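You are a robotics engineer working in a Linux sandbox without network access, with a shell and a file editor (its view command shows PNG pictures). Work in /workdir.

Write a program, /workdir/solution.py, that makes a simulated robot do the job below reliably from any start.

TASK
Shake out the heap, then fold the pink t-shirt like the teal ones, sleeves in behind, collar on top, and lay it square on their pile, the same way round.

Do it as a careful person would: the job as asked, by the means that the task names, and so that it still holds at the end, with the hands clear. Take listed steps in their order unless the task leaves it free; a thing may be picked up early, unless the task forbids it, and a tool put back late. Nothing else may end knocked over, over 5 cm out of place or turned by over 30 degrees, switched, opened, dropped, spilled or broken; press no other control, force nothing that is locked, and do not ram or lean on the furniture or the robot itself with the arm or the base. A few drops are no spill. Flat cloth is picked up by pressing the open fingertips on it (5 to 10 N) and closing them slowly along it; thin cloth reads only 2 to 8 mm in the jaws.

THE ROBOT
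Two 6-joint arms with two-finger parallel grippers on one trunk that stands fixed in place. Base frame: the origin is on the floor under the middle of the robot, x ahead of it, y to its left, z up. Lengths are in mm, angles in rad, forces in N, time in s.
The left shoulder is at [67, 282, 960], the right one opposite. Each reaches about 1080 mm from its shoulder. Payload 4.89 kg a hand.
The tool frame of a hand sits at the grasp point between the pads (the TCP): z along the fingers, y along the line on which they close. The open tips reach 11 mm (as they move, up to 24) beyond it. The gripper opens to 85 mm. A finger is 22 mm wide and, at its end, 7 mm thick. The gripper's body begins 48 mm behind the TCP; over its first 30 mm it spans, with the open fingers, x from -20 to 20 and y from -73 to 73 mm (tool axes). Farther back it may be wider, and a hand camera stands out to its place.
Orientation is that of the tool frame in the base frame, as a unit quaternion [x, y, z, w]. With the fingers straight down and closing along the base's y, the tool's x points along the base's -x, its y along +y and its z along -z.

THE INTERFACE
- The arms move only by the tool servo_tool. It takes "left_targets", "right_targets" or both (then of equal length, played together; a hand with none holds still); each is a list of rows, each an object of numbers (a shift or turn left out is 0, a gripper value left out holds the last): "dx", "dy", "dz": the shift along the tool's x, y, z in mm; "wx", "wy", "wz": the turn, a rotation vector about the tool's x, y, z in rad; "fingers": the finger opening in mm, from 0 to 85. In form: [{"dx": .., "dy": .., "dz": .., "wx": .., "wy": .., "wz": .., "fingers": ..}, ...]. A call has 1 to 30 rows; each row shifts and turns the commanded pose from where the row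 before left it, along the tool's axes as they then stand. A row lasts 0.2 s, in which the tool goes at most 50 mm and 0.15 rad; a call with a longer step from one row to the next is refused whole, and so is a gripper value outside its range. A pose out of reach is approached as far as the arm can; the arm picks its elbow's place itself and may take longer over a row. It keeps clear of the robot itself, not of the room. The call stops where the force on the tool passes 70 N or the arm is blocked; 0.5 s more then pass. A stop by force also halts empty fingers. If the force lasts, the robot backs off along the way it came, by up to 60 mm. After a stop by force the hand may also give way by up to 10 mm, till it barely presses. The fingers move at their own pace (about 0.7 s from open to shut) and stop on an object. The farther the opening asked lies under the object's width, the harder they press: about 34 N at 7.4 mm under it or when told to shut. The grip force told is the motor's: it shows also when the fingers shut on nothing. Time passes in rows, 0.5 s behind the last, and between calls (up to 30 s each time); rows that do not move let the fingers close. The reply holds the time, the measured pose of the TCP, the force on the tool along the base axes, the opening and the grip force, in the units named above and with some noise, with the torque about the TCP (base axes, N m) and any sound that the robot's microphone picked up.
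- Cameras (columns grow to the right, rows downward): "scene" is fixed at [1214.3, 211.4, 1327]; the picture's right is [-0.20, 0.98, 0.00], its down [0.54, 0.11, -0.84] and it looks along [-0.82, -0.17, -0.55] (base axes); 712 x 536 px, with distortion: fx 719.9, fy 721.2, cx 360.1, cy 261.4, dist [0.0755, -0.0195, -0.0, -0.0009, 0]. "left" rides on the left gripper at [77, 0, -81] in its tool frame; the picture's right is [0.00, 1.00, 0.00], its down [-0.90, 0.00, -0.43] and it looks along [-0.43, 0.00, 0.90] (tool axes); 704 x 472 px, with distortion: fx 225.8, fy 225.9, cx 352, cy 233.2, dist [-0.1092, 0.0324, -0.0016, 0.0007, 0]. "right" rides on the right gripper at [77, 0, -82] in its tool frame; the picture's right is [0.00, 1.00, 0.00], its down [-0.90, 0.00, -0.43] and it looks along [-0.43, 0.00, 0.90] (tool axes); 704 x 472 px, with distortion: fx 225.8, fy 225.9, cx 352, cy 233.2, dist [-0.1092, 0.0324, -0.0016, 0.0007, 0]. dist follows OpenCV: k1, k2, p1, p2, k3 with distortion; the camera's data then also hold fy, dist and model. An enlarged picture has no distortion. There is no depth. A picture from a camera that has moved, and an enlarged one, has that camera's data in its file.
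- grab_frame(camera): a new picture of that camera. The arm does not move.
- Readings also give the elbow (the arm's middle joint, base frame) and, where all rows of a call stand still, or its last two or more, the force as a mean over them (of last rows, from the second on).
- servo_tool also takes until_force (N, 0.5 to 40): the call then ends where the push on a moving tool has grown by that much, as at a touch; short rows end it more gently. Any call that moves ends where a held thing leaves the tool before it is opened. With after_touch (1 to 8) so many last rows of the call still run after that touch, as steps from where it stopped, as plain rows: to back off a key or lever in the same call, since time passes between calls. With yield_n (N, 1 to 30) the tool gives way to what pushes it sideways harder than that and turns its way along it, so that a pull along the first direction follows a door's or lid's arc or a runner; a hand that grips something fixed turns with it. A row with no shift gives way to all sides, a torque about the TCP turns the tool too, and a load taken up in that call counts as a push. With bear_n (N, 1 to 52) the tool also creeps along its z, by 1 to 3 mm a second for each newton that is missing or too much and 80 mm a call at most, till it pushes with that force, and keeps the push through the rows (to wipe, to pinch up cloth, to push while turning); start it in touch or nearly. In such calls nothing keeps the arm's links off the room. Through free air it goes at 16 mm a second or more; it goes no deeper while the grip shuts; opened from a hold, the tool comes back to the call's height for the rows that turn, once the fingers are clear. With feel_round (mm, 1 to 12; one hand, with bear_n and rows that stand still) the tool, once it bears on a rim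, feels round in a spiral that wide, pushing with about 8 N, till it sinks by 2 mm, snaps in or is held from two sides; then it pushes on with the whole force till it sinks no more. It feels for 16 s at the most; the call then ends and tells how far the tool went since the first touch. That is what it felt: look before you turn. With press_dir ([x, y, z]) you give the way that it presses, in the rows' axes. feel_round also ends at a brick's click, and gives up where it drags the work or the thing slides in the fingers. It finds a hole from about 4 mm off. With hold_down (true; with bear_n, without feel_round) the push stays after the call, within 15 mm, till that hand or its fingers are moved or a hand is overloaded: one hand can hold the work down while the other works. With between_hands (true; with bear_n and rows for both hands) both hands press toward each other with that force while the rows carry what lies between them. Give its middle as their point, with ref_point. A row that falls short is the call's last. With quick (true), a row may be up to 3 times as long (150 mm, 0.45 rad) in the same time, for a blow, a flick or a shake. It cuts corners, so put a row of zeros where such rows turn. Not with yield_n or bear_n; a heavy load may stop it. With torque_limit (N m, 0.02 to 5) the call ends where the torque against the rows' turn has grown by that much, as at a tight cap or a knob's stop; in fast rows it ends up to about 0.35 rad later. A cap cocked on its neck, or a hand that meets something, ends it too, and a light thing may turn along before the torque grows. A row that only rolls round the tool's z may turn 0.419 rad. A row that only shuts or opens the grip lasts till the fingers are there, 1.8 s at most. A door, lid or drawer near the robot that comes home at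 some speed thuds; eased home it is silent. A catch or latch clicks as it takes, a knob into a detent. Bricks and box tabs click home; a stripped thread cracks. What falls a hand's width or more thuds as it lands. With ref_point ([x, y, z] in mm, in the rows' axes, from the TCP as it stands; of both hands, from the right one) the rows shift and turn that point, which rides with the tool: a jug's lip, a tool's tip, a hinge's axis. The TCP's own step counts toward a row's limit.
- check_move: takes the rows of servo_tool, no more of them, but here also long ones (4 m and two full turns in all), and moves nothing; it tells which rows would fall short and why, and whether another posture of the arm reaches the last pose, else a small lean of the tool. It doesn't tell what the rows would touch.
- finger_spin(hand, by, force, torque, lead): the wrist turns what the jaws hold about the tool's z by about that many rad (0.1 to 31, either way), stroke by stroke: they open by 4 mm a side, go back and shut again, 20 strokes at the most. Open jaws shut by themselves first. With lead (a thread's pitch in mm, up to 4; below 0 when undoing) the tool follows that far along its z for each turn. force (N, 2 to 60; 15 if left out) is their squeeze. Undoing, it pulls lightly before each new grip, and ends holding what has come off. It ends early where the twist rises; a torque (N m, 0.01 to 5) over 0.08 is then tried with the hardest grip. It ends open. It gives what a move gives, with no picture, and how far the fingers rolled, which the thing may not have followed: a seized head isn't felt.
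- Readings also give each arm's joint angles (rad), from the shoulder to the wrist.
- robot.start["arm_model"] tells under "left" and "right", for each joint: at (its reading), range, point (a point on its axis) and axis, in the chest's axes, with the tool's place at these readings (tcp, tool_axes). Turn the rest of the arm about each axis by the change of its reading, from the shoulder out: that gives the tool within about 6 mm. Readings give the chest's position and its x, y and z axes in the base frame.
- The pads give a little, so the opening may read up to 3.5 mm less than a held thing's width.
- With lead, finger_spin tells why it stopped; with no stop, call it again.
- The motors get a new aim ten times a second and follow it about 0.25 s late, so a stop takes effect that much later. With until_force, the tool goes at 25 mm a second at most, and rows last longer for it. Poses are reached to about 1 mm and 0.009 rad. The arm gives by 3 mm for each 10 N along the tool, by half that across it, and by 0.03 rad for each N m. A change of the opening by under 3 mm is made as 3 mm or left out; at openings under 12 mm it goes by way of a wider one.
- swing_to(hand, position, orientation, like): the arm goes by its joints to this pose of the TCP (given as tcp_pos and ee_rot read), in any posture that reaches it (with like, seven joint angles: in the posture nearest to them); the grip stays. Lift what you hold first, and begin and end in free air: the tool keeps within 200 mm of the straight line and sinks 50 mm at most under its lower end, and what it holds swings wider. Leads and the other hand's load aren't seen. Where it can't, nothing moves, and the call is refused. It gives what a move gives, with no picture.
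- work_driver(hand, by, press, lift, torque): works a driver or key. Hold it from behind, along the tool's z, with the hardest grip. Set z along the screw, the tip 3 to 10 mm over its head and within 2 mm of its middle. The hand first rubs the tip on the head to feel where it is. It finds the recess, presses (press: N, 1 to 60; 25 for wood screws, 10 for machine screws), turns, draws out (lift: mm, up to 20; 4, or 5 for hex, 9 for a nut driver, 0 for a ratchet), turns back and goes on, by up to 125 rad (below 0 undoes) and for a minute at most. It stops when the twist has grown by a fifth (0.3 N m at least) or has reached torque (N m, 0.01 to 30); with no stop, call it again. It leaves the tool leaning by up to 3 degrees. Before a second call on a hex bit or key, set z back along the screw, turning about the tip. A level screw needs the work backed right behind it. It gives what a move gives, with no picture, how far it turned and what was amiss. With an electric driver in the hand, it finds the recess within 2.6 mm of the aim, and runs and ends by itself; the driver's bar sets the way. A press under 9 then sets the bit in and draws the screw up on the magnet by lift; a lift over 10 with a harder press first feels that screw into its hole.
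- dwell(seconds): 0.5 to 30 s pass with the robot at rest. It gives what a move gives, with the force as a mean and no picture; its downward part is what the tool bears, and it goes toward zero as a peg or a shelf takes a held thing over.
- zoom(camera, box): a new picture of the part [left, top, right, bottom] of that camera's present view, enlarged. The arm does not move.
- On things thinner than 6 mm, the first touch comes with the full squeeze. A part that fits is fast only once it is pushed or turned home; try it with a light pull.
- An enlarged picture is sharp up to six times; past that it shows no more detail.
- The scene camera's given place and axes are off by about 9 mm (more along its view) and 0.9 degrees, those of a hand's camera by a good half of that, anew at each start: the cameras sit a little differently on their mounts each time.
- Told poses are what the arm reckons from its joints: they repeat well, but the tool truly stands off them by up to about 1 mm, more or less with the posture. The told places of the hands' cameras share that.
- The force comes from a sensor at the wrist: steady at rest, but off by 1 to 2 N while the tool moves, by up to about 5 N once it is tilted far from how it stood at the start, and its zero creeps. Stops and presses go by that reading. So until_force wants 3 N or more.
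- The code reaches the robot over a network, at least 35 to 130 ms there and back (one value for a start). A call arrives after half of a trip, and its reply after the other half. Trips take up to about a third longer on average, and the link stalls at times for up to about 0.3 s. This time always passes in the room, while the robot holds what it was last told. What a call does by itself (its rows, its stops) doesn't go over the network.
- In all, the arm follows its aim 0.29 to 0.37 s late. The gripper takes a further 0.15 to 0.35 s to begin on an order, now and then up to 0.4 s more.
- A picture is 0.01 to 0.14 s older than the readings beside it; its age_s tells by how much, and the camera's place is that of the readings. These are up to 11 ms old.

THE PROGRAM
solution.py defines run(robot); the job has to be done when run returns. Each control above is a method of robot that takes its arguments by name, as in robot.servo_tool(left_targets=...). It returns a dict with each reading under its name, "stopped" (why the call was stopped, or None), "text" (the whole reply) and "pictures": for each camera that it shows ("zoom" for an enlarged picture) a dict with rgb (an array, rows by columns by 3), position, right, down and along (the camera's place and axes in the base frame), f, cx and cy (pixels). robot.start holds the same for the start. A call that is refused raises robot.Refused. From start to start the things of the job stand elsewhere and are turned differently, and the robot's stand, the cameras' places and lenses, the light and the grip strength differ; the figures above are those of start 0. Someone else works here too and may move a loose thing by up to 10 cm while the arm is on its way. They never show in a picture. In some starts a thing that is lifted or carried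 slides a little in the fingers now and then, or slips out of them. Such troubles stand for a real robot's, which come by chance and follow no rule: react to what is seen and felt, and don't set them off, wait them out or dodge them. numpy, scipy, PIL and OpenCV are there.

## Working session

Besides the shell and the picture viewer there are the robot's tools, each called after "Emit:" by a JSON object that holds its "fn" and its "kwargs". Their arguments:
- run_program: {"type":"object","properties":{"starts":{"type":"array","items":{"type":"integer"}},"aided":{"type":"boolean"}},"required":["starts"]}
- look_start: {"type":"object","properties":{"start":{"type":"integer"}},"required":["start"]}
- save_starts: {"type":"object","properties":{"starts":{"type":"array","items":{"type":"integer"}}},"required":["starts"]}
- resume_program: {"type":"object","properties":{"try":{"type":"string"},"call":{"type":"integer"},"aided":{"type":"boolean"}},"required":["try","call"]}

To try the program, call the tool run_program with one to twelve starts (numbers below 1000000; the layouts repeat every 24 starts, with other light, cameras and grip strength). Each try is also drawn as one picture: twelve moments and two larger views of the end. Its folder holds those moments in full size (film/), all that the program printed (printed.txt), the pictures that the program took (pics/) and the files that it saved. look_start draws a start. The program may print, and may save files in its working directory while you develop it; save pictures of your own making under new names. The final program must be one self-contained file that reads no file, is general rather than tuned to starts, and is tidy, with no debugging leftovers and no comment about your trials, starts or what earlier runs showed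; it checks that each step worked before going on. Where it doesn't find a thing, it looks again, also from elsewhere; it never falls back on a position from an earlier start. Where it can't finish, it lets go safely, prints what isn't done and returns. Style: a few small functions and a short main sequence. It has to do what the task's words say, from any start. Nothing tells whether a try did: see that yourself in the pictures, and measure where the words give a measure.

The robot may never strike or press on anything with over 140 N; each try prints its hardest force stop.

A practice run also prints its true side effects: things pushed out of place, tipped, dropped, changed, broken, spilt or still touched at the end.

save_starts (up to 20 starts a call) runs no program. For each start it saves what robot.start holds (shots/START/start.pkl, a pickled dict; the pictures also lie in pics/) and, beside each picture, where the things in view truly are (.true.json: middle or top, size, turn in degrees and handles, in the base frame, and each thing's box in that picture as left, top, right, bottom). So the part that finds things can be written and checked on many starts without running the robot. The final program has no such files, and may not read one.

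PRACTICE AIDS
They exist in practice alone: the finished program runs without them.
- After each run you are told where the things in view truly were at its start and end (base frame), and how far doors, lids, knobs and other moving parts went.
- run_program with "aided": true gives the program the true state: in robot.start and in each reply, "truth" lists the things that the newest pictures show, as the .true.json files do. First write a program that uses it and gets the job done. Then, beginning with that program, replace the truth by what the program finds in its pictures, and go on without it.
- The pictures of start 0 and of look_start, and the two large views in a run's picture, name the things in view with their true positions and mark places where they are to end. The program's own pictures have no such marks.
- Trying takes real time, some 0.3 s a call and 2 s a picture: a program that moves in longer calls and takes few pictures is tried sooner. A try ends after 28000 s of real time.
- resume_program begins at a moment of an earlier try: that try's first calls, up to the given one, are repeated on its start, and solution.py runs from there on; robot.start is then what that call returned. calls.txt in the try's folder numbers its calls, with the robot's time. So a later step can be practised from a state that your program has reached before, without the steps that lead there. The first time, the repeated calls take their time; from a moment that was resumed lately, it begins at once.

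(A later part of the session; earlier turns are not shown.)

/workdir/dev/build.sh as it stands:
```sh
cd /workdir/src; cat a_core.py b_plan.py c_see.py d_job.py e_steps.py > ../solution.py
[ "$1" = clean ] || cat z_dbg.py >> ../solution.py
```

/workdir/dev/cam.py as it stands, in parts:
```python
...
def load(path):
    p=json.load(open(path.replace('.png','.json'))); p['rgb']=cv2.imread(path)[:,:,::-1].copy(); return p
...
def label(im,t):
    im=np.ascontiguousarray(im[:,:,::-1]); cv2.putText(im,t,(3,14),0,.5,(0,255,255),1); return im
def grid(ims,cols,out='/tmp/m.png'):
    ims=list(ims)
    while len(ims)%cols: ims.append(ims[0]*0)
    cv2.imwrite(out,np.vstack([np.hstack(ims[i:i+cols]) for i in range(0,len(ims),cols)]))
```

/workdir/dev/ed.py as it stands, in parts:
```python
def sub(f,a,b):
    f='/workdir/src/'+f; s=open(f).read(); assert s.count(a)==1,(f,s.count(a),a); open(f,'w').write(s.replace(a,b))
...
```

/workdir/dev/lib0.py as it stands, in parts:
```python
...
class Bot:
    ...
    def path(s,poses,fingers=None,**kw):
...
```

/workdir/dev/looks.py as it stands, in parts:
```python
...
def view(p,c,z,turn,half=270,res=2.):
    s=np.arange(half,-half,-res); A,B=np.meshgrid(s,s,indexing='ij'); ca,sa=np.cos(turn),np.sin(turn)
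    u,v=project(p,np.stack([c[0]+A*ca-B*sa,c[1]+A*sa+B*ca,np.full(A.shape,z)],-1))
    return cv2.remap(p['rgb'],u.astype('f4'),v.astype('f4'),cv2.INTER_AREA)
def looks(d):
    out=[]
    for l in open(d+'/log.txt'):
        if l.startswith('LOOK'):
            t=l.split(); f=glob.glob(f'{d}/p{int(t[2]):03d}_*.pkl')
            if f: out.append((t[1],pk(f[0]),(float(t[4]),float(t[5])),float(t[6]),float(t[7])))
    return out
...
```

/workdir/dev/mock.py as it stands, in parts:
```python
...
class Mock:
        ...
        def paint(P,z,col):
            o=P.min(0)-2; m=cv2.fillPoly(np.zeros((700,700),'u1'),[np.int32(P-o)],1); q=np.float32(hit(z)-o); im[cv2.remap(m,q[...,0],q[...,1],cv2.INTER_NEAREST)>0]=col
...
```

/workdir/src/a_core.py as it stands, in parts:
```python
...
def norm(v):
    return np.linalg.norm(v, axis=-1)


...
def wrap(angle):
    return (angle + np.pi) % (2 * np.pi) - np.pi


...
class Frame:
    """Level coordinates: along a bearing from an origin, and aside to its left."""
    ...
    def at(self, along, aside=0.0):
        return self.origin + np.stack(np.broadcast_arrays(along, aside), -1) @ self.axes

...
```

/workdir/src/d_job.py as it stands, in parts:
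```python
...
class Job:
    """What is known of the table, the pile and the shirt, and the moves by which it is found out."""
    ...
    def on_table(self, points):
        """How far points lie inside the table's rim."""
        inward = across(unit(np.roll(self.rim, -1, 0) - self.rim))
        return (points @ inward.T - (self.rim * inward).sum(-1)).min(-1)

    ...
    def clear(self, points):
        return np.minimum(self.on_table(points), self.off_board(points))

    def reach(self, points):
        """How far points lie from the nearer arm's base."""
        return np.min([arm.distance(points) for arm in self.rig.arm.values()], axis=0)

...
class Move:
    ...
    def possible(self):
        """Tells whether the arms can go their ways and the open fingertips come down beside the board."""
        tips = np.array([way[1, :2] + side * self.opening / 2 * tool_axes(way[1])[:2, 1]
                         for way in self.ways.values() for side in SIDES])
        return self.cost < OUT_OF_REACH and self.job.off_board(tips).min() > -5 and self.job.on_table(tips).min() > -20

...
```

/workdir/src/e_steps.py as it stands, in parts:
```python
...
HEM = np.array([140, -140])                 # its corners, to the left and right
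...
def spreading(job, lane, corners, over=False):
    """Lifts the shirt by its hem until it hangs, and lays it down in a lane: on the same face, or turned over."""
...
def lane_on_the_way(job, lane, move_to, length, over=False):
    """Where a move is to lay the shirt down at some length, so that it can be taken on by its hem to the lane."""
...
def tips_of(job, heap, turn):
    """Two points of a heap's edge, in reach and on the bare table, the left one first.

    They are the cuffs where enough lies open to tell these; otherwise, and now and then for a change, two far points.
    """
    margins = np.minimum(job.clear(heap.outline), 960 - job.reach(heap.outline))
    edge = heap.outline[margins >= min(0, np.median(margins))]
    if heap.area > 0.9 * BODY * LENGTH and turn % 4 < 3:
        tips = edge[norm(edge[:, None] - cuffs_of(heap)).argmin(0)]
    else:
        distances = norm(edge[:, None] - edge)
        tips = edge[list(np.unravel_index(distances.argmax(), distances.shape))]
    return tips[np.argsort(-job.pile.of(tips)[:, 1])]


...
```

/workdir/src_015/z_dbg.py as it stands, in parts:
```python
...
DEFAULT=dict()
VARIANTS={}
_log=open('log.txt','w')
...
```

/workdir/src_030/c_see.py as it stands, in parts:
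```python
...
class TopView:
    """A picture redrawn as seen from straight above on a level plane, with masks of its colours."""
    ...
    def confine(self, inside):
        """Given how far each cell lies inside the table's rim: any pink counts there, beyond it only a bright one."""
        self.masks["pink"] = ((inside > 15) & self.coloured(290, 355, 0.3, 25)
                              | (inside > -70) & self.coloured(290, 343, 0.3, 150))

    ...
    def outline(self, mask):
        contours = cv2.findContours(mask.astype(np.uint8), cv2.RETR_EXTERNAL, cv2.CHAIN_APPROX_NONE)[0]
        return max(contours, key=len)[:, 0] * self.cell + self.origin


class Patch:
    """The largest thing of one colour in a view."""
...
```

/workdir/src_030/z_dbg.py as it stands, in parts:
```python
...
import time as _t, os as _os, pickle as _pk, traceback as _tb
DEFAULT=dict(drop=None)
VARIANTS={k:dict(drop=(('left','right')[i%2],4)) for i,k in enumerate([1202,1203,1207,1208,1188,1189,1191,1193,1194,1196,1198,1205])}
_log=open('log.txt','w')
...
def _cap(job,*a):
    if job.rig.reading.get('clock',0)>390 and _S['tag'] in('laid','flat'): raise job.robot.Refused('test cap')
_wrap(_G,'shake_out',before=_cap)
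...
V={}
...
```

```bash
cd /workdir; cat > /tmp/t14.py <<'EOF'
import glob,re,numpy as np,pickle,sys
src=''.join(open(f'/workdir/src/{f}').read() for f in('a_core.py','b_plan.py','c_see.py','d_job.py','e_steps.py'))
exec(src)
num=lambda s:[float(x) for x in re.findall(r'-?\d+\.?\d*',s)]
out={}
class R: start=pickle.load(open('/workdir/shots/0/start.pkl','rb'))
fs=sorted(glob.glob('/workdir/runs/02[56]_start*/log.txt'))[int(sys.argv[1])::2]
for f in fs:
    k=int(f.split('start')[1].split('/')[0])%24
    t=open(f).read(); line=lambda k:[l[len(k):] for l in t.split('\n') if l.startswith(k)]
    job=Job(R); job.table=740; job.pile_top=790; p=num(line('PILE')[0]); job.pile=Frame(p[:2],np.radians(p[2])); job.pile_half=np.array(p[3:5])/2; job.rim=np.array(eval(line('RIM')[0]),float)
    p=num(line('LANE')[0]); lane=Frame(p[:2],np.radians(p[2]))
    p=num(line('measure')[0]); first=Frame(p[:2],np.radians(p[2]))
    s=''
    for name,cur in (('lane',lane),('first',first)):
        s+=f' | {name}:'
        for i in range(3):
            corners=cur.at(0,HEM)
            m=spreading(job,lane,corners,True)
            if m.possible(): s+=f' OVER({m.cost:.0f})'; break
            l2=lane_on_the_way(job,lane,lambda fr:spreading(job,fr,corners),350,True)
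            m=spreading(job,l2,corners); s+=f' via{np.degrees(wrap(l2.angle-lane.angle)):.0f}({m.cost:.0f})'
            if not m.possible(): s+=' OOR'; break
            cur=l2
    print(f'L{k}'+s,flush=True)
EOF
export OMP_NUM_THREADS=1; time (python /tmp/t14.py 0 > /tmp/o0 & python /tmp/t14.py 1 > /tmp/o1; wait); cat /tmp/o0 /tmp/o1 | sort -V
```

```text
L0 | lane: via0(4) OVER(6) | first: OVER(8)
L1 | lane: via0(210) OOR | first: via0(210) OOR
L2 | lane: via15(4) OVER(8) | first: via15(3) OVER(8)
L3 | lane: via-30(594) OOR | first: via-30(593) OOR
L4 | lane: OVER(5) | first: OVER(4)
L5 | lane: via0(4) via0(3) via0(3) | first: OVER(5)
L6 | lane: OVER(2) | first: OVER(2)
L7 | lane: via-90(1) OVER(5) | first: via-90(2) OVER(5)
L8 | lane: via0(6) via0(6) via0(6) | first: via0(6) via0(6) via0(6)
L9 | lane: via30(2) OVER(1) | first: via30(2) OVER(1)
L10 | lane: OVER(5) | first: OVER(4)
L11 | lane: via-45(313) OOR | first: via-45(313) OOR
L12 | lane: OVER(4) | first: OVER(4)
L13 | lane: via0(4) via0(3) via0(3) | first: OVER(3)
L14 | lane: via0(4) via0(3) via0(3) | first: OVER(3)
L15 | lane: via15(5) OVER(4) | first: via15(3) OVER(4)
L16 | lane: OVER(3) | first: OVER(2)
L17 | lane: OVER(3) | first: OVER(2)
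L18 | lane: via-45(892) OOR | first: via-45(579) OOR
L19 | lane: OVER(6) | first: OVER(5)
L20 | lane: OVER(2) | first: OVER(2)
L21 | lane: via15(4) OVER(4) | first: via15(2) OVER(4)
L22 | lane: via-45(314) OOR | first: via-45(313) OOR
L23 | lane: via0(2) OVER(4) | first: via0(1) OVER(4)
real	5m30.531s
user	10m32.273s
sys	0m3.460s
```

```bash
cd /workdir; cat dev/looks.py; grep -h "^LOOK\|^MOVE\|^STEP" runs/030_start1208/log.txt | head -12; ls runs/030_start1208 | head -30
```

```text
import sys,re; sys.path.insert(0,'/workdir/dev')
from cam import *
def view(p,c,z,turn,half=270,res=2.):
    s=np.arange(half,-half,-res); A,B=np.meshgrid(s,s,indexing='ij'); ca,sa=np.cos(turn),np.sin(turn)
    u,v=project(p,np.stack([c[0]+A*ca-B*sa,c[1]+A*sa+B*ca,np.full(A.shape,z)],-1))
    return cv2.remap(p['rgb'],u.astype('f4'),v.astype('f4'),cv2.INTER_AREA)
def looks(d):
    out=[]
    for l in open(d+'/log.txt'):
        if l.startswith('LOOK'):
            t=l.split(); f=glob.glob(f'{d}/p{int(t[2]):03d}_*.pkl')
            if f: out.append((t[1],pk(f[0]),(float(t[4]),float(t[5])),float(t[6]),float(t[7])))
    return out
def var(d):
    v=[l for l in open(d+'/log.txt') if l.startswith('variant')]
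    return v[0].strip()[8:] if v else ''
def runs(n): return sorted(glob.glob(f'/workdir/runs/{int(n):03d}_*'),key=lambda s:int(re.findall(r'start(\d+)',s)[0]))
if __name__=='__main__':
    import argparse; A=argparse.ArgumentParser(); A.add_argument('n'); A.add_argument('sel',nargs='*',type=int); A.add_argument('-t',default=''); A.add_argument('-r',type=float,default=2.); A.add_argument('-c',type=int,default=0); A.add_argument('-H',type=int,default=270); A=A.parse_args(); rows=[]
    for i,d in enumerate(runs(A.n)):
        if A.sel and i not in A.sel: continue
        r=[]
        for tag,p,c,z,turn in looks(d):
            if A.t and tag not in A.t.split(','): continue
            r.append(label(view(p,c,z+2,turn,A.H,A.r),tag+(' '+d.split('start')[1]+' '+var(d) if not r else '')))
        if r: rows.append(r)
    if A.c: grid([im for r in rows for im in r],A.c)
    else:
        m=max(map(len,rows)); grid([im for r in rows for im in r+[rows[0][0]*0]*(m-len(r))],m)
LOOK pile 17 at 326 658 772 0.000 area 30674 print 536 left
LOOK start 20 at 663 424 737 0.993 area 26079 print 5 left
LOOK start 23 at 662 424 739 0.818 area 26705 print 0 left
STEP shake_out
MOVE cost 1.1 [('r', [648, 340], [422, 360], 'lean0.4', 'twist0.00'), ('l', [675, 507], [689, 645], 'lean0.0', 'twist0.00')]
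LOOK laid 38 at 607 497 739 0.818 area 68771 print 433 left
STEP spread
MOVE cost 3.7 [('r', [651, 356], [654, 226], 'lean0.4', 'twist0.00'), ('l', [794, 524], [829, 413], 'lean0.0', 'twist0.00')]
LOOK flat 62 at 574 435 739 0.818 area 25409 print 0 left
STEP shake_out
MOVE cost 1.0 [('r', [540, 380], [422, 360], 'lean0.4', 'twist0.00'), ('l', [639, 495], [689, 645], 'lean0.0', 'twist0.00')]
LOOK laid 78 at 573 486 739 0.818 area 32982 print 123 left
calls.txt
film
film.png
log.txt
p002_wide.pkl
p003_wide.pkl
p005_zoom.pkl
p007_zoom.pkl
p017_zoom.pkl
p018_wide.pkl
p020_zoom.pkl
p021_wide.pkl
p023_zoom.pkl
p038_zoom.pkl
p062_zoom.pkl
p078_zoom.pkl
p093_zoom.pkl
p108_zoom.pkl
p124_zoom.pkl
p140_zoom.pkl
p155_zoom.pkl
p170_zoom.pkl
p184_zoom.pkl
p196_zoom.pkl
p208_zoom.pkl
p220_zoom.pkl
p232_zoom.pkl
p235_zoom.pkl
p237_zoom.pkl
p249_zoom.pkl
```

```bash
cd /workdir; cat > /tmp/t15.py <<'EOF'
import glob,re,numpy as np,pickle,sys
sys.path.insert(0,'/workdir/dev')
from looks import looks,pk,grid,label,view
src=''.join(open(f'/workdir/src/{f}').read() for f in('a_core.py','b_plan.py','c_see.py','d_job.py','e_steps.py'))
exec(src)
num=lambda s:[float(x) for x in re.findall(r'-?\d+\.?\d*',s)]
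class R: start=pickle.load(open('/workdir/shots/0/start.pkl','rb'))
ims=[]
for f in sorted(glob.glob('/workdir/runs/030_start*/log.txt')+glob.glob('/workdir/runs/02[56]_start*/log.txt')):
    k=int(f.split('start')[1].split('/')[0])
    t=open(f).read(); line=lambda k:[l[len(k):] for l in t.split('\n') if l.startswith(k)]
    job=Job(R); job.table=740; job.pile_top=790; p=num(line('PILE')[0]); job.pile=Frame(p[:2],np.radians(p[2])); job.pile_half=np.array(p[3:5])/2; job.rim=np.array(eval(line('RIM')[0]),float)
    L=[l for l in looks(f[:-8]) if l[0]=='start'][-1]
    v=TopView(L[1],L[2],742); v.confine(job.on_table(v.places)); heap=Patch(v,'pink')
    tips=tips_of(job,heap,0)
    m=np.minimum(job.clear(heap.outline), 960 - job.reach(heap.outline))
    im=view(L[1],L[2],742,0,150,1.2)
    px=lambda q:(int((150-(q[1]-L[2][1]))/1.2),int((150-(q[0]-L[2][0]))/1.2))
    for q in heap.outline[m<0]: cv2.circle(im,px(q),1,(255,0,0),-1)
    for q in tips: cv2.circle(im,px(q),4,(255,255,0),-1)
    ims.append(label(im,f'{k} L{k%24} d{norm(tips[0]-tips[1]):.0f} s'+line('span')[0]))
grid(ims,6)
EOF
python /tmp/t15.py
```

```text
(no output)
```

View /tmp/m.png

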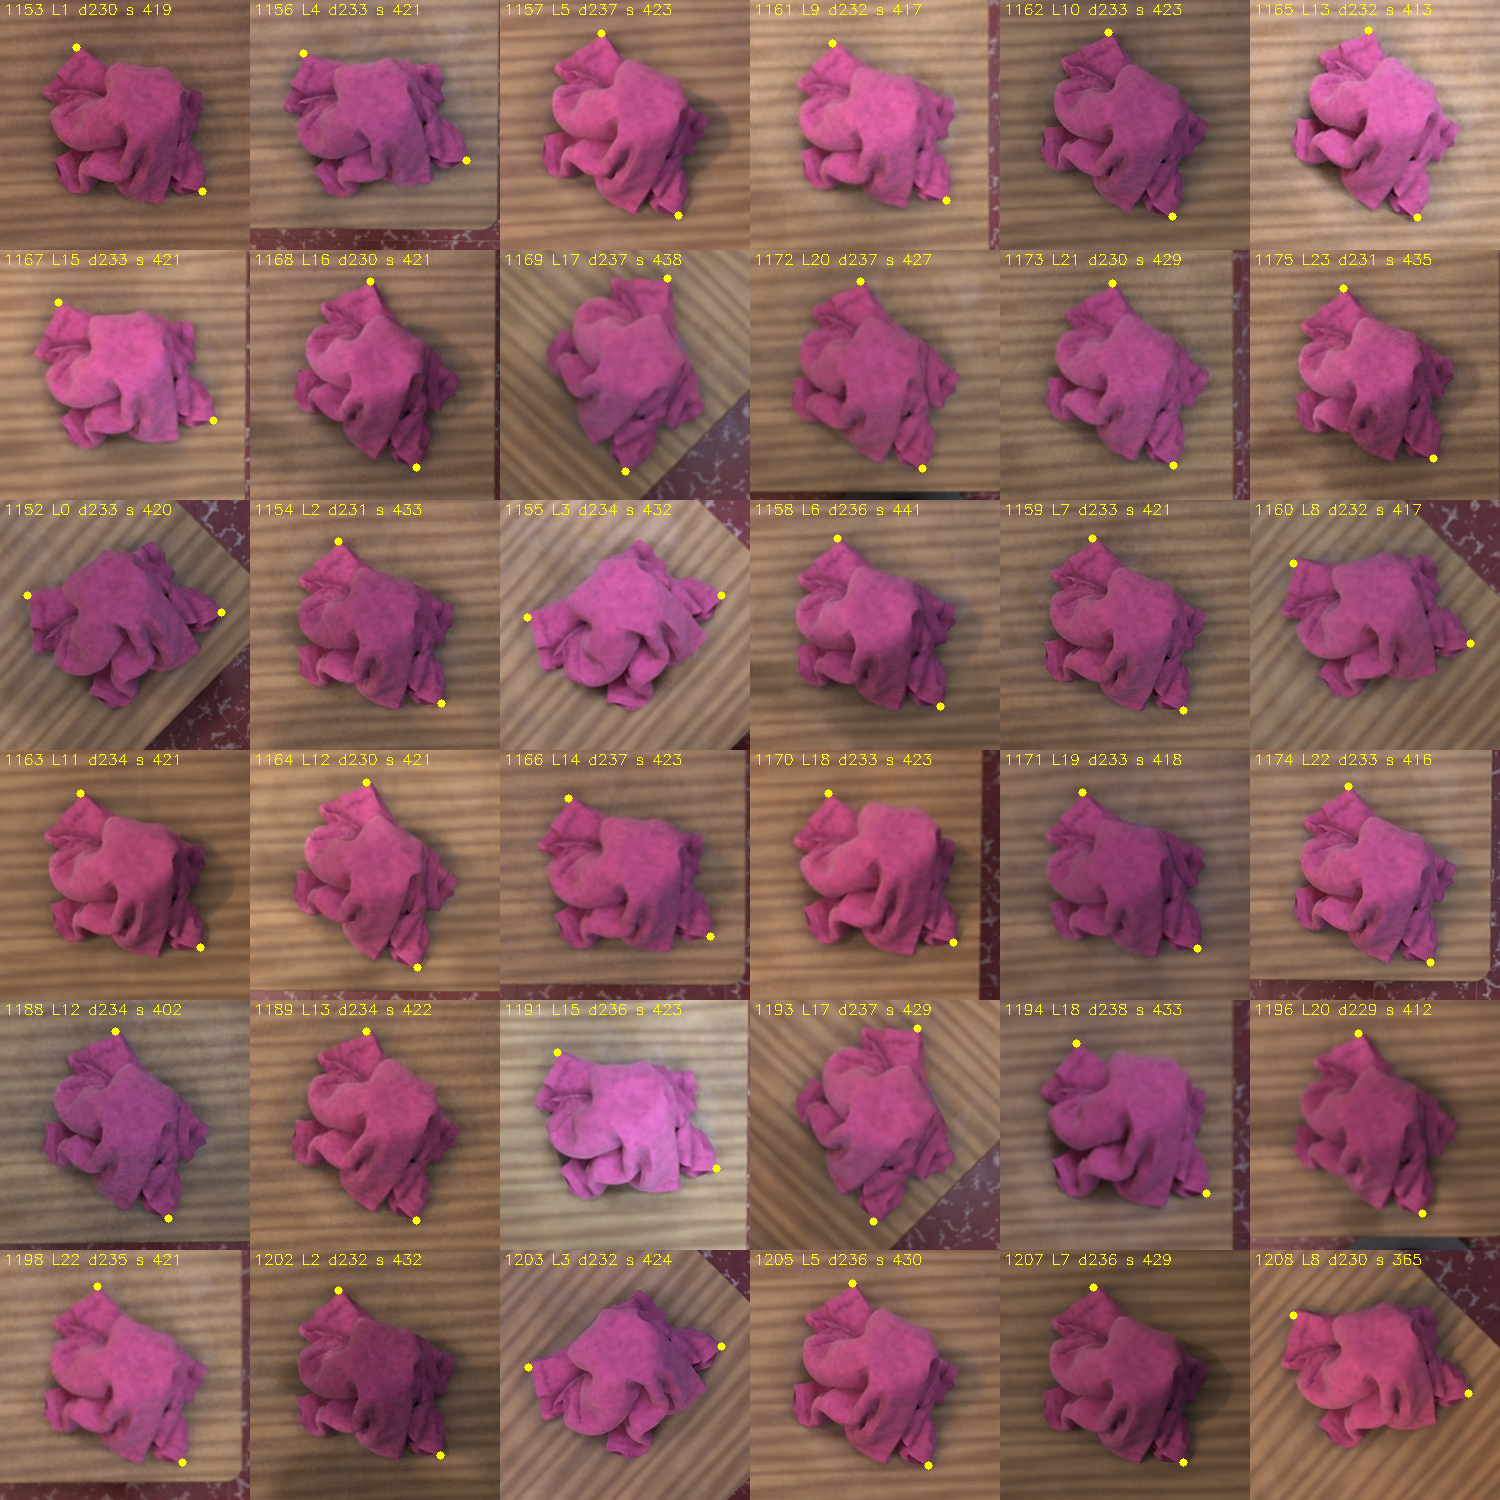

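```bash
cd /workdir; cat > /tmp/t16.py <<'EOF'
import glob,re,numpy as np,pickle,sys
sys.path.insert(0,'/workdir/dev')
from looks import looks,pk,grid,label,view
src=''.join(open(f'/workdir/src/{f}').read() for f in('a_core.py','b_plan.py','c_see.py','d_job.py','e_steps.py'))
exec(src)
num=lambda s:[float(x) for x in re.findall(r'-?\d+\.?\d*',s)]
class R: start=pickle.load(open('/workdir/shots/0/start.pkl','rb'))
res={}
for f in sorted(glob.glob('/workdir/runs/030_start*/log.txt')+glob.glob('/workdir/runs/02[3-9]_start*/log.txt')):
    k=int(f.split('start')[1].split('/')[0].split('_')[0])
    t=open(f).read(); line=lambda k:[l[len(k):] for l in t.split('\n') if l.startswith(k)]
    if not line('RIM'): continue
    job=Job(R); job.table=740; job.pile_top=790; p=num(line('PILE')[0]); job.pile=Frame(p[:2],np.radians(p[2])); job.pile_half=np.array(p[3:5])/2; job.rim=np.array(eval(line('RIM')[0]),float)
    L=[l for l in looks(f[:-8]) if l[0]=='start']
    if not L: continue
    L=L[-1]
    v=TopView(L[1],L[2],L[3]+2); v.confine(job.on_table(v.places)); heap=Patch(v,'pink')
    e=heap.outline; D=norm(e[:,None]-e); r=norm(e-heap.middle)
    for w in (0,0.5,1,2,4):
        S=(D+w*(r[:,None]+r))/(1+w); i,j=np.unravel_index(S.argmax(),S.shape)
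        ni,nj=norm(e-e[i])<30,norm(e-e[j])<30
        same=ni[:,None]&nj|nj[:,None]&ni
        if w==0: t0=e[[i,j]]
        res.setdefault(w,[]).append((S.max()-S[~same].max(),k,norm(e[[i,j]][:,None]-t0).min(1).max()))
for w,v in res.items():
    v=sorted(v); print(w,len(v),'median %.1f'%np.median([a[0] for a in v]),[(round(a,1),k) for a,k,_ in v[:8]],'moved',sorted([(round(d),k) for _,k,d in v])[-4:])
EOF
python /tmp/t16.py | sed 's/np.float64//g'
```

```text
0 63 median 2.0 [((0.3), 1208), ((0.3), 1139), ((0.4), 1162), ((0.5), 1142), ((0.5), 1184), ((0.6), 1186), ((0.6), 1131), ((0.7), 1136)] moved [(0, 1203), (0, 1205), (0, 1207), (0, 1208)]
0.5 63 median 3.2 [((1.7), 1131), ((1.7), 1162), ((1.7), 1139), ((1.8), 1208), ((1.9), 1186), ((1.9), 1142), ((1.9), 1203), ((2.0), 1184)] moved [(6, 1142), (7, 1160), (7, 1184), (7, 1208)]
1 63 median 3.8 [((2.2), 1131), ((2.3), 1162), ((2.5), 1139), ((2.5), 1203), ((2.5), 1186), ((2.6), 1208), ((2.7), 1142), ((2.8), 1170)] moved [(6, 1203), (7, 1160), (7, 1184), (7, 1208)]
2 63 median 4.4 [((2.9), 1131), ((2.9), 1170), ((3.0), 1162), ((3.1), 1194), ((3.2), 1139), ((3.2), 1186), ((3.2), 1203), ((3.4), 1142)] moved [(6, 1203), (7, 1160), (7, 1184), (7, 1208)]
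4 63 median 4.8 [((3.1), 1170), ((3.2), 1194), ((3.4), 1131), ((3.5), 1162), ((3.7), 1146), ((3.7), 1139), ((3.7), 1177), ((3.7), 1186)] moved [(6, 1203), (7, 1160), (7, 1184), (7, 1208)]
```

```bash
cd /workdir; cat > /tmp/e2.py <<'EOF'
exec(open('dev/ed.py').read())
sub('e_steps.py','''        distances = norm(edge[:, None] - edge)
''','''        out = norm(edge - heap.middle)
        distances = norm(edge[:, None] - edge) + out[:, None] + out
''')
sub('z_dbg.py',"VARIANTS={k:dict(drop=(('left','right')[i%2],4)) for i,k in enumerate([1202,1203,1207,1208,1188,1189,1191,1193,1194,1196,1198,1205])}","VARIANTS={}")
sub('z_dbg.py',"    if job.rig.reading.get('clock',0)>390","    if V.get('cap') and job.rig.reading.get('clock',0)>390")
sub('z_dbg.py',"DEFAULT=dict(drop=None)","DEFAULT=dict(drop=None,cap=None)")
EOF
python /tmp/e2.py; sh dev/build.sh; export OMP_NUM_THREADS=1; time (python dev/mock.py $(seq 0 11) > /tmp/o0 2>&1 & python dev/mock.py $(seq 12 23) > /tmp/o1 2>&1; wait); cat /tmp/o0 /tmp/o1 | cut -c1-220
```

```text
0 0 sim 143 cpu 81 gap 27 room 24 lane vu[299   6] 7 first [252 185] 7 0.4rl 0.2rl 0.4rl 0.7l 0.5rl 0.7rl 
1 1 sim 158 cpu 84 gap 17 room 2 lane vu[193  14] -2 first [162   0] -2 1.9rl 6.9rl 0.0rl 3.8rl 3.2rl 0.0l 
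2 2 sim 150 cpu 96 gap 19 room 12 lane vu[250   0] 4 first [296 137] 19 4.2lr 3.0lr 0.0rl 3.0rl 2.2lr 4.0lr 
3 3 sim 163 cpu 125 gap 21 room 12 lane vu[287  43] 23 first [302  44] 23 4.8rl 5.3rl 3.7lr 0.0l 4.2rl 0.0l 
4 4 sim 165 cpu 67 gap 17 room 9 lane vu[246  10] 4 first [159 111] -11 1.6rl 3.8lr 0.0rl 0.2rl 1.1rl 0.0l 
5 5 sim 161 cpu 119 gap 13 room -1 lane vu[233   5] 3 first [213   0] 3 2.6rl 3.3rl 0.0rl 2.2rl 1.1rl 0.0l 
6 6 sim 150 cpu 52 gap 18 room 23 lane vu[234   7] 2 first [194  23] -13 1.9lr 1.6lr 0.0rl 0.0rl 0.9rl 3.1rl 
7 7 sim 162 cpu 116 gap 2 room 20 lane vu[251  10] 6 first [  8 165] -84 0.8rl 1.4lr 1.7rl 0.0rl 2.3rl 0.2l 
8 8 sim 158 cpu 128 gap 26 room 4 lane vu[217 -10] 2 first [211   4] 2 1.2rl 6.2rl 0.7rl 0.0l 3.6rl 0.0l 
9 9 sim 150 cpu 83 gap 20 room 16 lane vu[197  13] -6 first [338 223] 24 5.4lr 1.5lr 0.0rl 1.1rl 0.9lr 3.0rl 
10 10 sim 147 cpu 40 gap 9 room 4 lane vu[251  -1] 3 first [158  71] -12 1.6rl 5.6lr 0.0rl 0.5rl 1.3rl 4.0rl 
11 11 sim 150 cpu 61 gap 26 room 22 lane vu[516 162] 73 first [382  68] 28 1.1rl 211.5rl 0.0lr 0.6lr 0.0l 0.5rl 0.0l TROUBLE in approach : the cloth cannot be taken where it lies TROUBLE in pinch : the cloth cannot be ta
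12 12 sim 151 cpu 45 gap 23 room 6 lane vu[191   3] -5 first [181   9] -5 1.2lr 6.7lr 0.0rl 1.3rl 1.0lr 3.6rl 
13 13 sim 158 cpu 96 gap 17 room 5 lane vu[170  21] -8 first [160  17] -8 3.1rl 4.7rl 0.0rl 1.3rl 1.3rl 0.0l 
14 14 sim 162 cpu 49 gap 17 room 1 lane vu[241 -12] 1 first [150  33] -14 2.3rl 6.5lr 0.0rl 2.3rl 1.7rl 0.0l 
15 15 sim 148 cpu 110 gap 0 room 1 lane vu[182  10] -8 first [240 212] 7 11.1lr 3.5lr 0.1rl 4.6rl 1.7lr 3.2lr 
16 16 sim 150 cpu 50 gap 22 room 11 lane vu[171  21] -10 first [172  26] -10 1.2lr 3.5rl 0.0rl 0.2rl 0.9lr 2.3lr 
17 17 sim 152 cpu 58 gap 7 room 18 lane vu[307   0] 3 first [303   5] 3 0.6lr 2.8rl 0.0rl 4.0lr 0.3lr 1.1lr 
18 18 sim 151 cpu 133 gap 24 room 13 lane vu[359  90] 47 first [154  56] 2 3.3rl 576.2rl 1.9rl 2.1rl 2.4l 1.7rl 0.0l TROUBLE in approach : the cloth cannot be taken where it lies TROUBLE in pinch : the cloth cannot be ta
19 19 sim 163 cpu 69 gap 20 room 2 lane vu[256   9] 4 first [172  34] -11 1.4rl 5.5lr 0.0rl 0.0rl 1.0rl 0.0l 
20 20 sim 148 cpu 53 gap 20 room 15 lane vu[230   5] 2 first [229  10] 2 0.5rl 2.1lr 0.0rl 0.0rl 0.9lr 2.7rl 
21 21 sim 152 cpu 103 gap 18 room 5 lane vu[201   3] -4 first [262 155] 11 7.0lr 2.4lr 0.0rl 2.4rl 1.6lr 3.2lr 
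22 22 sim 157 cpu 124 gap 20 room 27 lane vu[426 128] 61 first [292  40] 16 0.8rl 415.7rl 0.4rl 0.8lr 0.2l 0.6rl 0.0l TROUBLE in approach : the cloth cannot be taken where it lies TROUBLE in pinch : the cloth cannot be t
23 23 sim 153 cpu 58 gap 12 room 3 lane vu[240   0] 1 first [171  28] -14 4.0lr 10.5rl 0.0rl 1.1rl 1.6lr 3.2lr 
real	9m18.654s
user	15m46.717s
sys	0m39.453s
```

```bash
cd /workdir; grep -h "^LANE" runs/026_start1163/log.txt runs/026_start1170/log.txt runs/026_start1174/log.txt; cat dev/mock.py
```

```text
LANE [802 296] 162 rel 70
LANE [992  85] 136 rel 50
LANE [912 174] 151 rel 70
"""Kinematic dry run with drawn pictures."""
import sys,pickle,os,numpy as np,time,cv2,re
from scipy.spatial.transform import Rotation
L=pickle.load(open('/workdir/dev/layouts.pkl','rb'))
sym=lambda P:np.array(P+[(s,-y) for s,y in P[::-1]],float)
class Mock:
    class Refused(Exception): pass
    def __init__(s,k,G):
        s.G=G; s.v=L[k%24]; s.start=pickle.load(open(f'/workdir/shots/{k%24}/start.pkl','rb')); s.r={a:b for a,b in s.start.items() if a!='pictures'}; s.t=0; s.rng=np.random.default_rng(k)
        t=s.v['table']; F=G['Frame']; s.T=F(t[:2],t[2]); p=s.v['things']['folded teal t-shirt']; s.P=F(p['centre'][:2],np.radians(p['yaw']-90)); s.sides=set(); s.first=1; s.mingap=99; s.minroom=99
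        s.j=s.rng.normal(0,1,3)*[6,6,.025]*(k>=24)
    def reply(s,**k): return dict(s.r,clock=round(s.t,1),stopped=None,text='',pictures={})|k
    def floor(s,p): return 790 if (np.abs(s.P.of(p[:2]))<95).all() else 740
    def servo_tool(s,quick=False,until_force=None,**kw):
        stop=None; n=max(map(len,kw.values())); assert 0<n<=30 and len({len(v) for v in kw.values()})==1
        rig=s.G['Rig'](s); 
        for i in range(n):
            for h in('left','right'):
                if h+'_targets' not in kw: continue
                row=kw[h+'_targets'][i]; p=np.array(s.r[h+'_tcp_pos']); R=Rotation.from_quat(s.r[h+'_ee_rot'])
                d=np.array([row.get(k,0) for k in('dx','dy','dz')]); w=np.array([row.get(k,0) for k in('wx','wy','wz')])
                assert np.linalg.norm(d)<=50*(1+2*quick)+1e-6 and np.linalg.norm(w)<=.15*(1+2*quick)+1e-6,(d,w,quick)
                p=p+R.apply(d); R=R*Rotation.from_rotvec(w)
                if until_force and p[2]-24.5<s.floor(p): p[2]=s.floor(p)+24.5; stop='force'
                if until_force and len(kw)==2 and h=='right' and np.linalg.norm(p[:2]-s.r['left_tcp_pos'][:2])>(415 if s.G['_S']['tag']=='laid' else 275): stop='force'
                if 'fingers' in row: s.r[h+'_gripper_width']=max(row['fingers'],3 if p[2]<775 else 0)
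                s.r[h+'_tcp_pos']=np.round(p,2).tolist(); s.r[h+'_ee_rot']=R.as_quat().tolist(); s.r[h+'_ft_force']=[0,0,7.*(p[2]+R.apply([0,0,24.5])[2]<745)]
            rig.reading=s.r; (r1,a),(r2,b)=(rig.arm[h].links(rig.measured(h)) for h in('left','right')); g=s.G['gap'](a,b)
            s.mingap=min(s.mingap,g); s.minroom=min(s.minroom,r1,r2)
            if g<-5 or min(r1,r2)<-8: s.G['LOG']('VIOLATION gap %.0f room %.0f %.0f'%(g,r1,r2))
            s.t+=.4 if until_force else .2
            if stop: break
        s.t+=.7; return s.reply(stopped=stop)
    def shirt(s):
        S=s.G['_S']; tag=S['tag']
        if tag=='start':
            t=s.v['things']['pink t-shirt']; C=np.array(t['own_corners'])[:,:2]; c=np.array(t['centre'][:2]); e=s.G['across'](s.G['unit'](C[3]-C[2]))
            return np.array([C[2],c+e*85,C[3],c-e*85]),742
        lane=S['first' if tag=='laid' else 'lane']; f=s.G['Frame'](lane.at(*s.j[:2]),lane.angle+s.j[2])
        if tag in('placed','smooth'): return s.P.at(*sym([(-95,88),(95,88)]).T),798
        P={'laid':[(75,140),(250,148),(265,225),(300,225)],'flat':[(0,148),(230,150),(240,190),(300,225),(355,140),(395,45)],'strip':[(0,88),(368,88),(395,45)],'half':[(-5,88),(187,88)]}[{'again':'half','tuck':'half'}.get(tag,tag)]
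        if tag=='strip':
            s.sides.add(s.t)
            if len(s.sides)<2: return f.at(*np.array(P+[(a,-b) for a,b in [(0,148),(230,150),(240,190),(300,225),(355,140),(395,45)][::-1]],float).T*[[1],[s.first]]),742
        return f.at(*sym(P).T),742
    def render(s,h,box):
        R=Rotation.from_quat(s.r[h+'_ee_rot']).as_matrix(); k=1.76 if box else 1
        p=dict(position=np.array(s.r[h+'_tcp_pos'])+R@[77,0,-81],right=R@[0,1,0],down=R@[-.903,0,-.43],along=R@[-.43,0,.903],f=226*k,cx=(352-150*bool(box))*k,cy=233*k)
        H,W=(510,704) if box else (472,704); v,u=np.mgrid[:H,:W]; D=((u-p['cx'])/p['f'])[...,None]*p['right']+((v-p['cy'])/p['f'])[...,None]*p['down']+p['along']
        hit=lambda z:p['position'][:2]+D[...,:2]*((z-p['position'][2])/np.minimum(D[...,2:],-1e-3))
        im=np.zeros((H,W,3),'u1')+np.uint8([120,50,60]); t=s.T.of(hit(740)); im[(t>0).all(-1)&(t<(1000,800)).all(-1)]=(180,142,114)
        def paint(P,z,col):
            o=P.min(0)-2; m=cv2.fillPoly(np.zeros((700,700),'u1'),[np.int32(P-o)],1); q=np.float32(hit(z)-o); im[cv2.remap(m,q[...,0],q[...,1],cv2.INTER_NEAREST)>0]=col
        P,z=s.shirt(); paint(s.P.at(*sym([(-97,45),(-75,88),(97,88)]).T),776,(50,130,160)); paint(s.P.at(*np.array([(-18,-65),(-18,65),(-2,65),(-2,-65)]).T),776,(240,240,240)); paint(P,z,(210,80,150))
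        if s.G['_S']['tag'] in('half','placed','again','smooth','tuck'): paint(s.G['Frame'](P.mean(0),s.G['bearing'](P[1]-P[0])).at(*np.array([(-18,-60),(-18,60),(-2,60),(-2,-60)]).T),z,(240,240,240))
        return dict(p,rgb=im)
    def grab_frame(s,camera): return s.reply(pictures={camera:s.start['pictures']['scene'] if camera=='scene' else s.render(camera,None)})
    def zoom(s,camera,box): return s.reply(pictures={'zoom':s.render(camera,box)})
def one(k):
    os.makedirs(f'/tmp/mock/0_start{k}',exist_ok=True); os.chdir(f'/tmp/mock/0_start{k}')
    G={}; exec(compile(open('/workdir/solution.py').read(),'solution.py','exec'),G)
    m=Mock(k,G); t0=time.time(); G['print']=lambda *a:G['LOG']('PRINT',*a)
    try: G['run'](m)
    except Exception as e: G['LOG']('PRINT exception',repr(e))
    log=open('log.txt').read().split('\n'); lane=G['_S'].get('lane')
    return f"{k} {k%24} sim {m.t:.0f} cpu {time.time()-t0:.0f} gap {m.mingap:.0f} room {m.minroom:.0f} lane vu{lane and np.int32(m.T.of(lane.origin))} {lane and np.degrees(lane.angle-m.T.angle)-90:.0f} first {np.int32(m.T.of(G['_S']['first'].origin))} {np.degrees(G['_S']['first'].angle-m.T.angle)-90:.0f} "+' '.join(l.split()[2]+''.join(re.findall(r"\('(.)'",l)) for l in log if l.startswith('MOVE'))+' '+' '.join(l for l in log if l.startswith(('TROUBLE','PRINT','two-hand'))) if lane else f'{k} '+' '.join(log[-2:])
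if __name__=='__main__':
    from multiprocessing import Pool
    with Pool(2) as P:
        for r in P.imap(one,[int(a) for a in sys.argv[1:]]): print(r,flush=True)
```

```bash
cd /workdir; python - <<'EOF'
s=open('dev/mock.py').read()
s=s.replace("""        return dict(p,rgb=im)""","""        if s.G['_S']['tag']=='laid': paint(s.G['_S']['first'].at(*np.array([(248,-60),(248,60),(264,60),(264,-60)]).T),z,(240,240,240))
        return dict(p,rgb=im)""")
open('dev/mock.py','w').write(s)
EOF
export OMP_NUM_THREADS=1; time python dev/mock.py 11 18 22 7 | cut -c1-220
```

```text
11 11 sim 160 cpu 35 gap 26 room 19 lane vu[516 162] 73 first [506 156] 73 1.1rl 0.5rl 0.6lr 0.0l 0.5rl 0.0l 
18 18 sim 159 cpu 32 gap 24 room 13 lane vu[359  90] 47 first [300 210] 92 3.3rl 3.4rl 2.1rl 2.4l 1.8rl 0.0l 
22 22 sim 164 cpu 30 gap 19 room 23 lane vu[426 128] 61 first [332 146] 76 0.8rl 0.6rl 1.1lr 0.2l 0.6rl 0.0l 
7 7 sim 162 cpu 33 gap 2 room 19 lane vu[251  10] 6 first [254  16] 6 0.8rl 3.1rl 1.7rl 0.0rl 2.3rl 0.2l 
real	1m10.600s
user	1m55.904s
sys	0m8.647s
```

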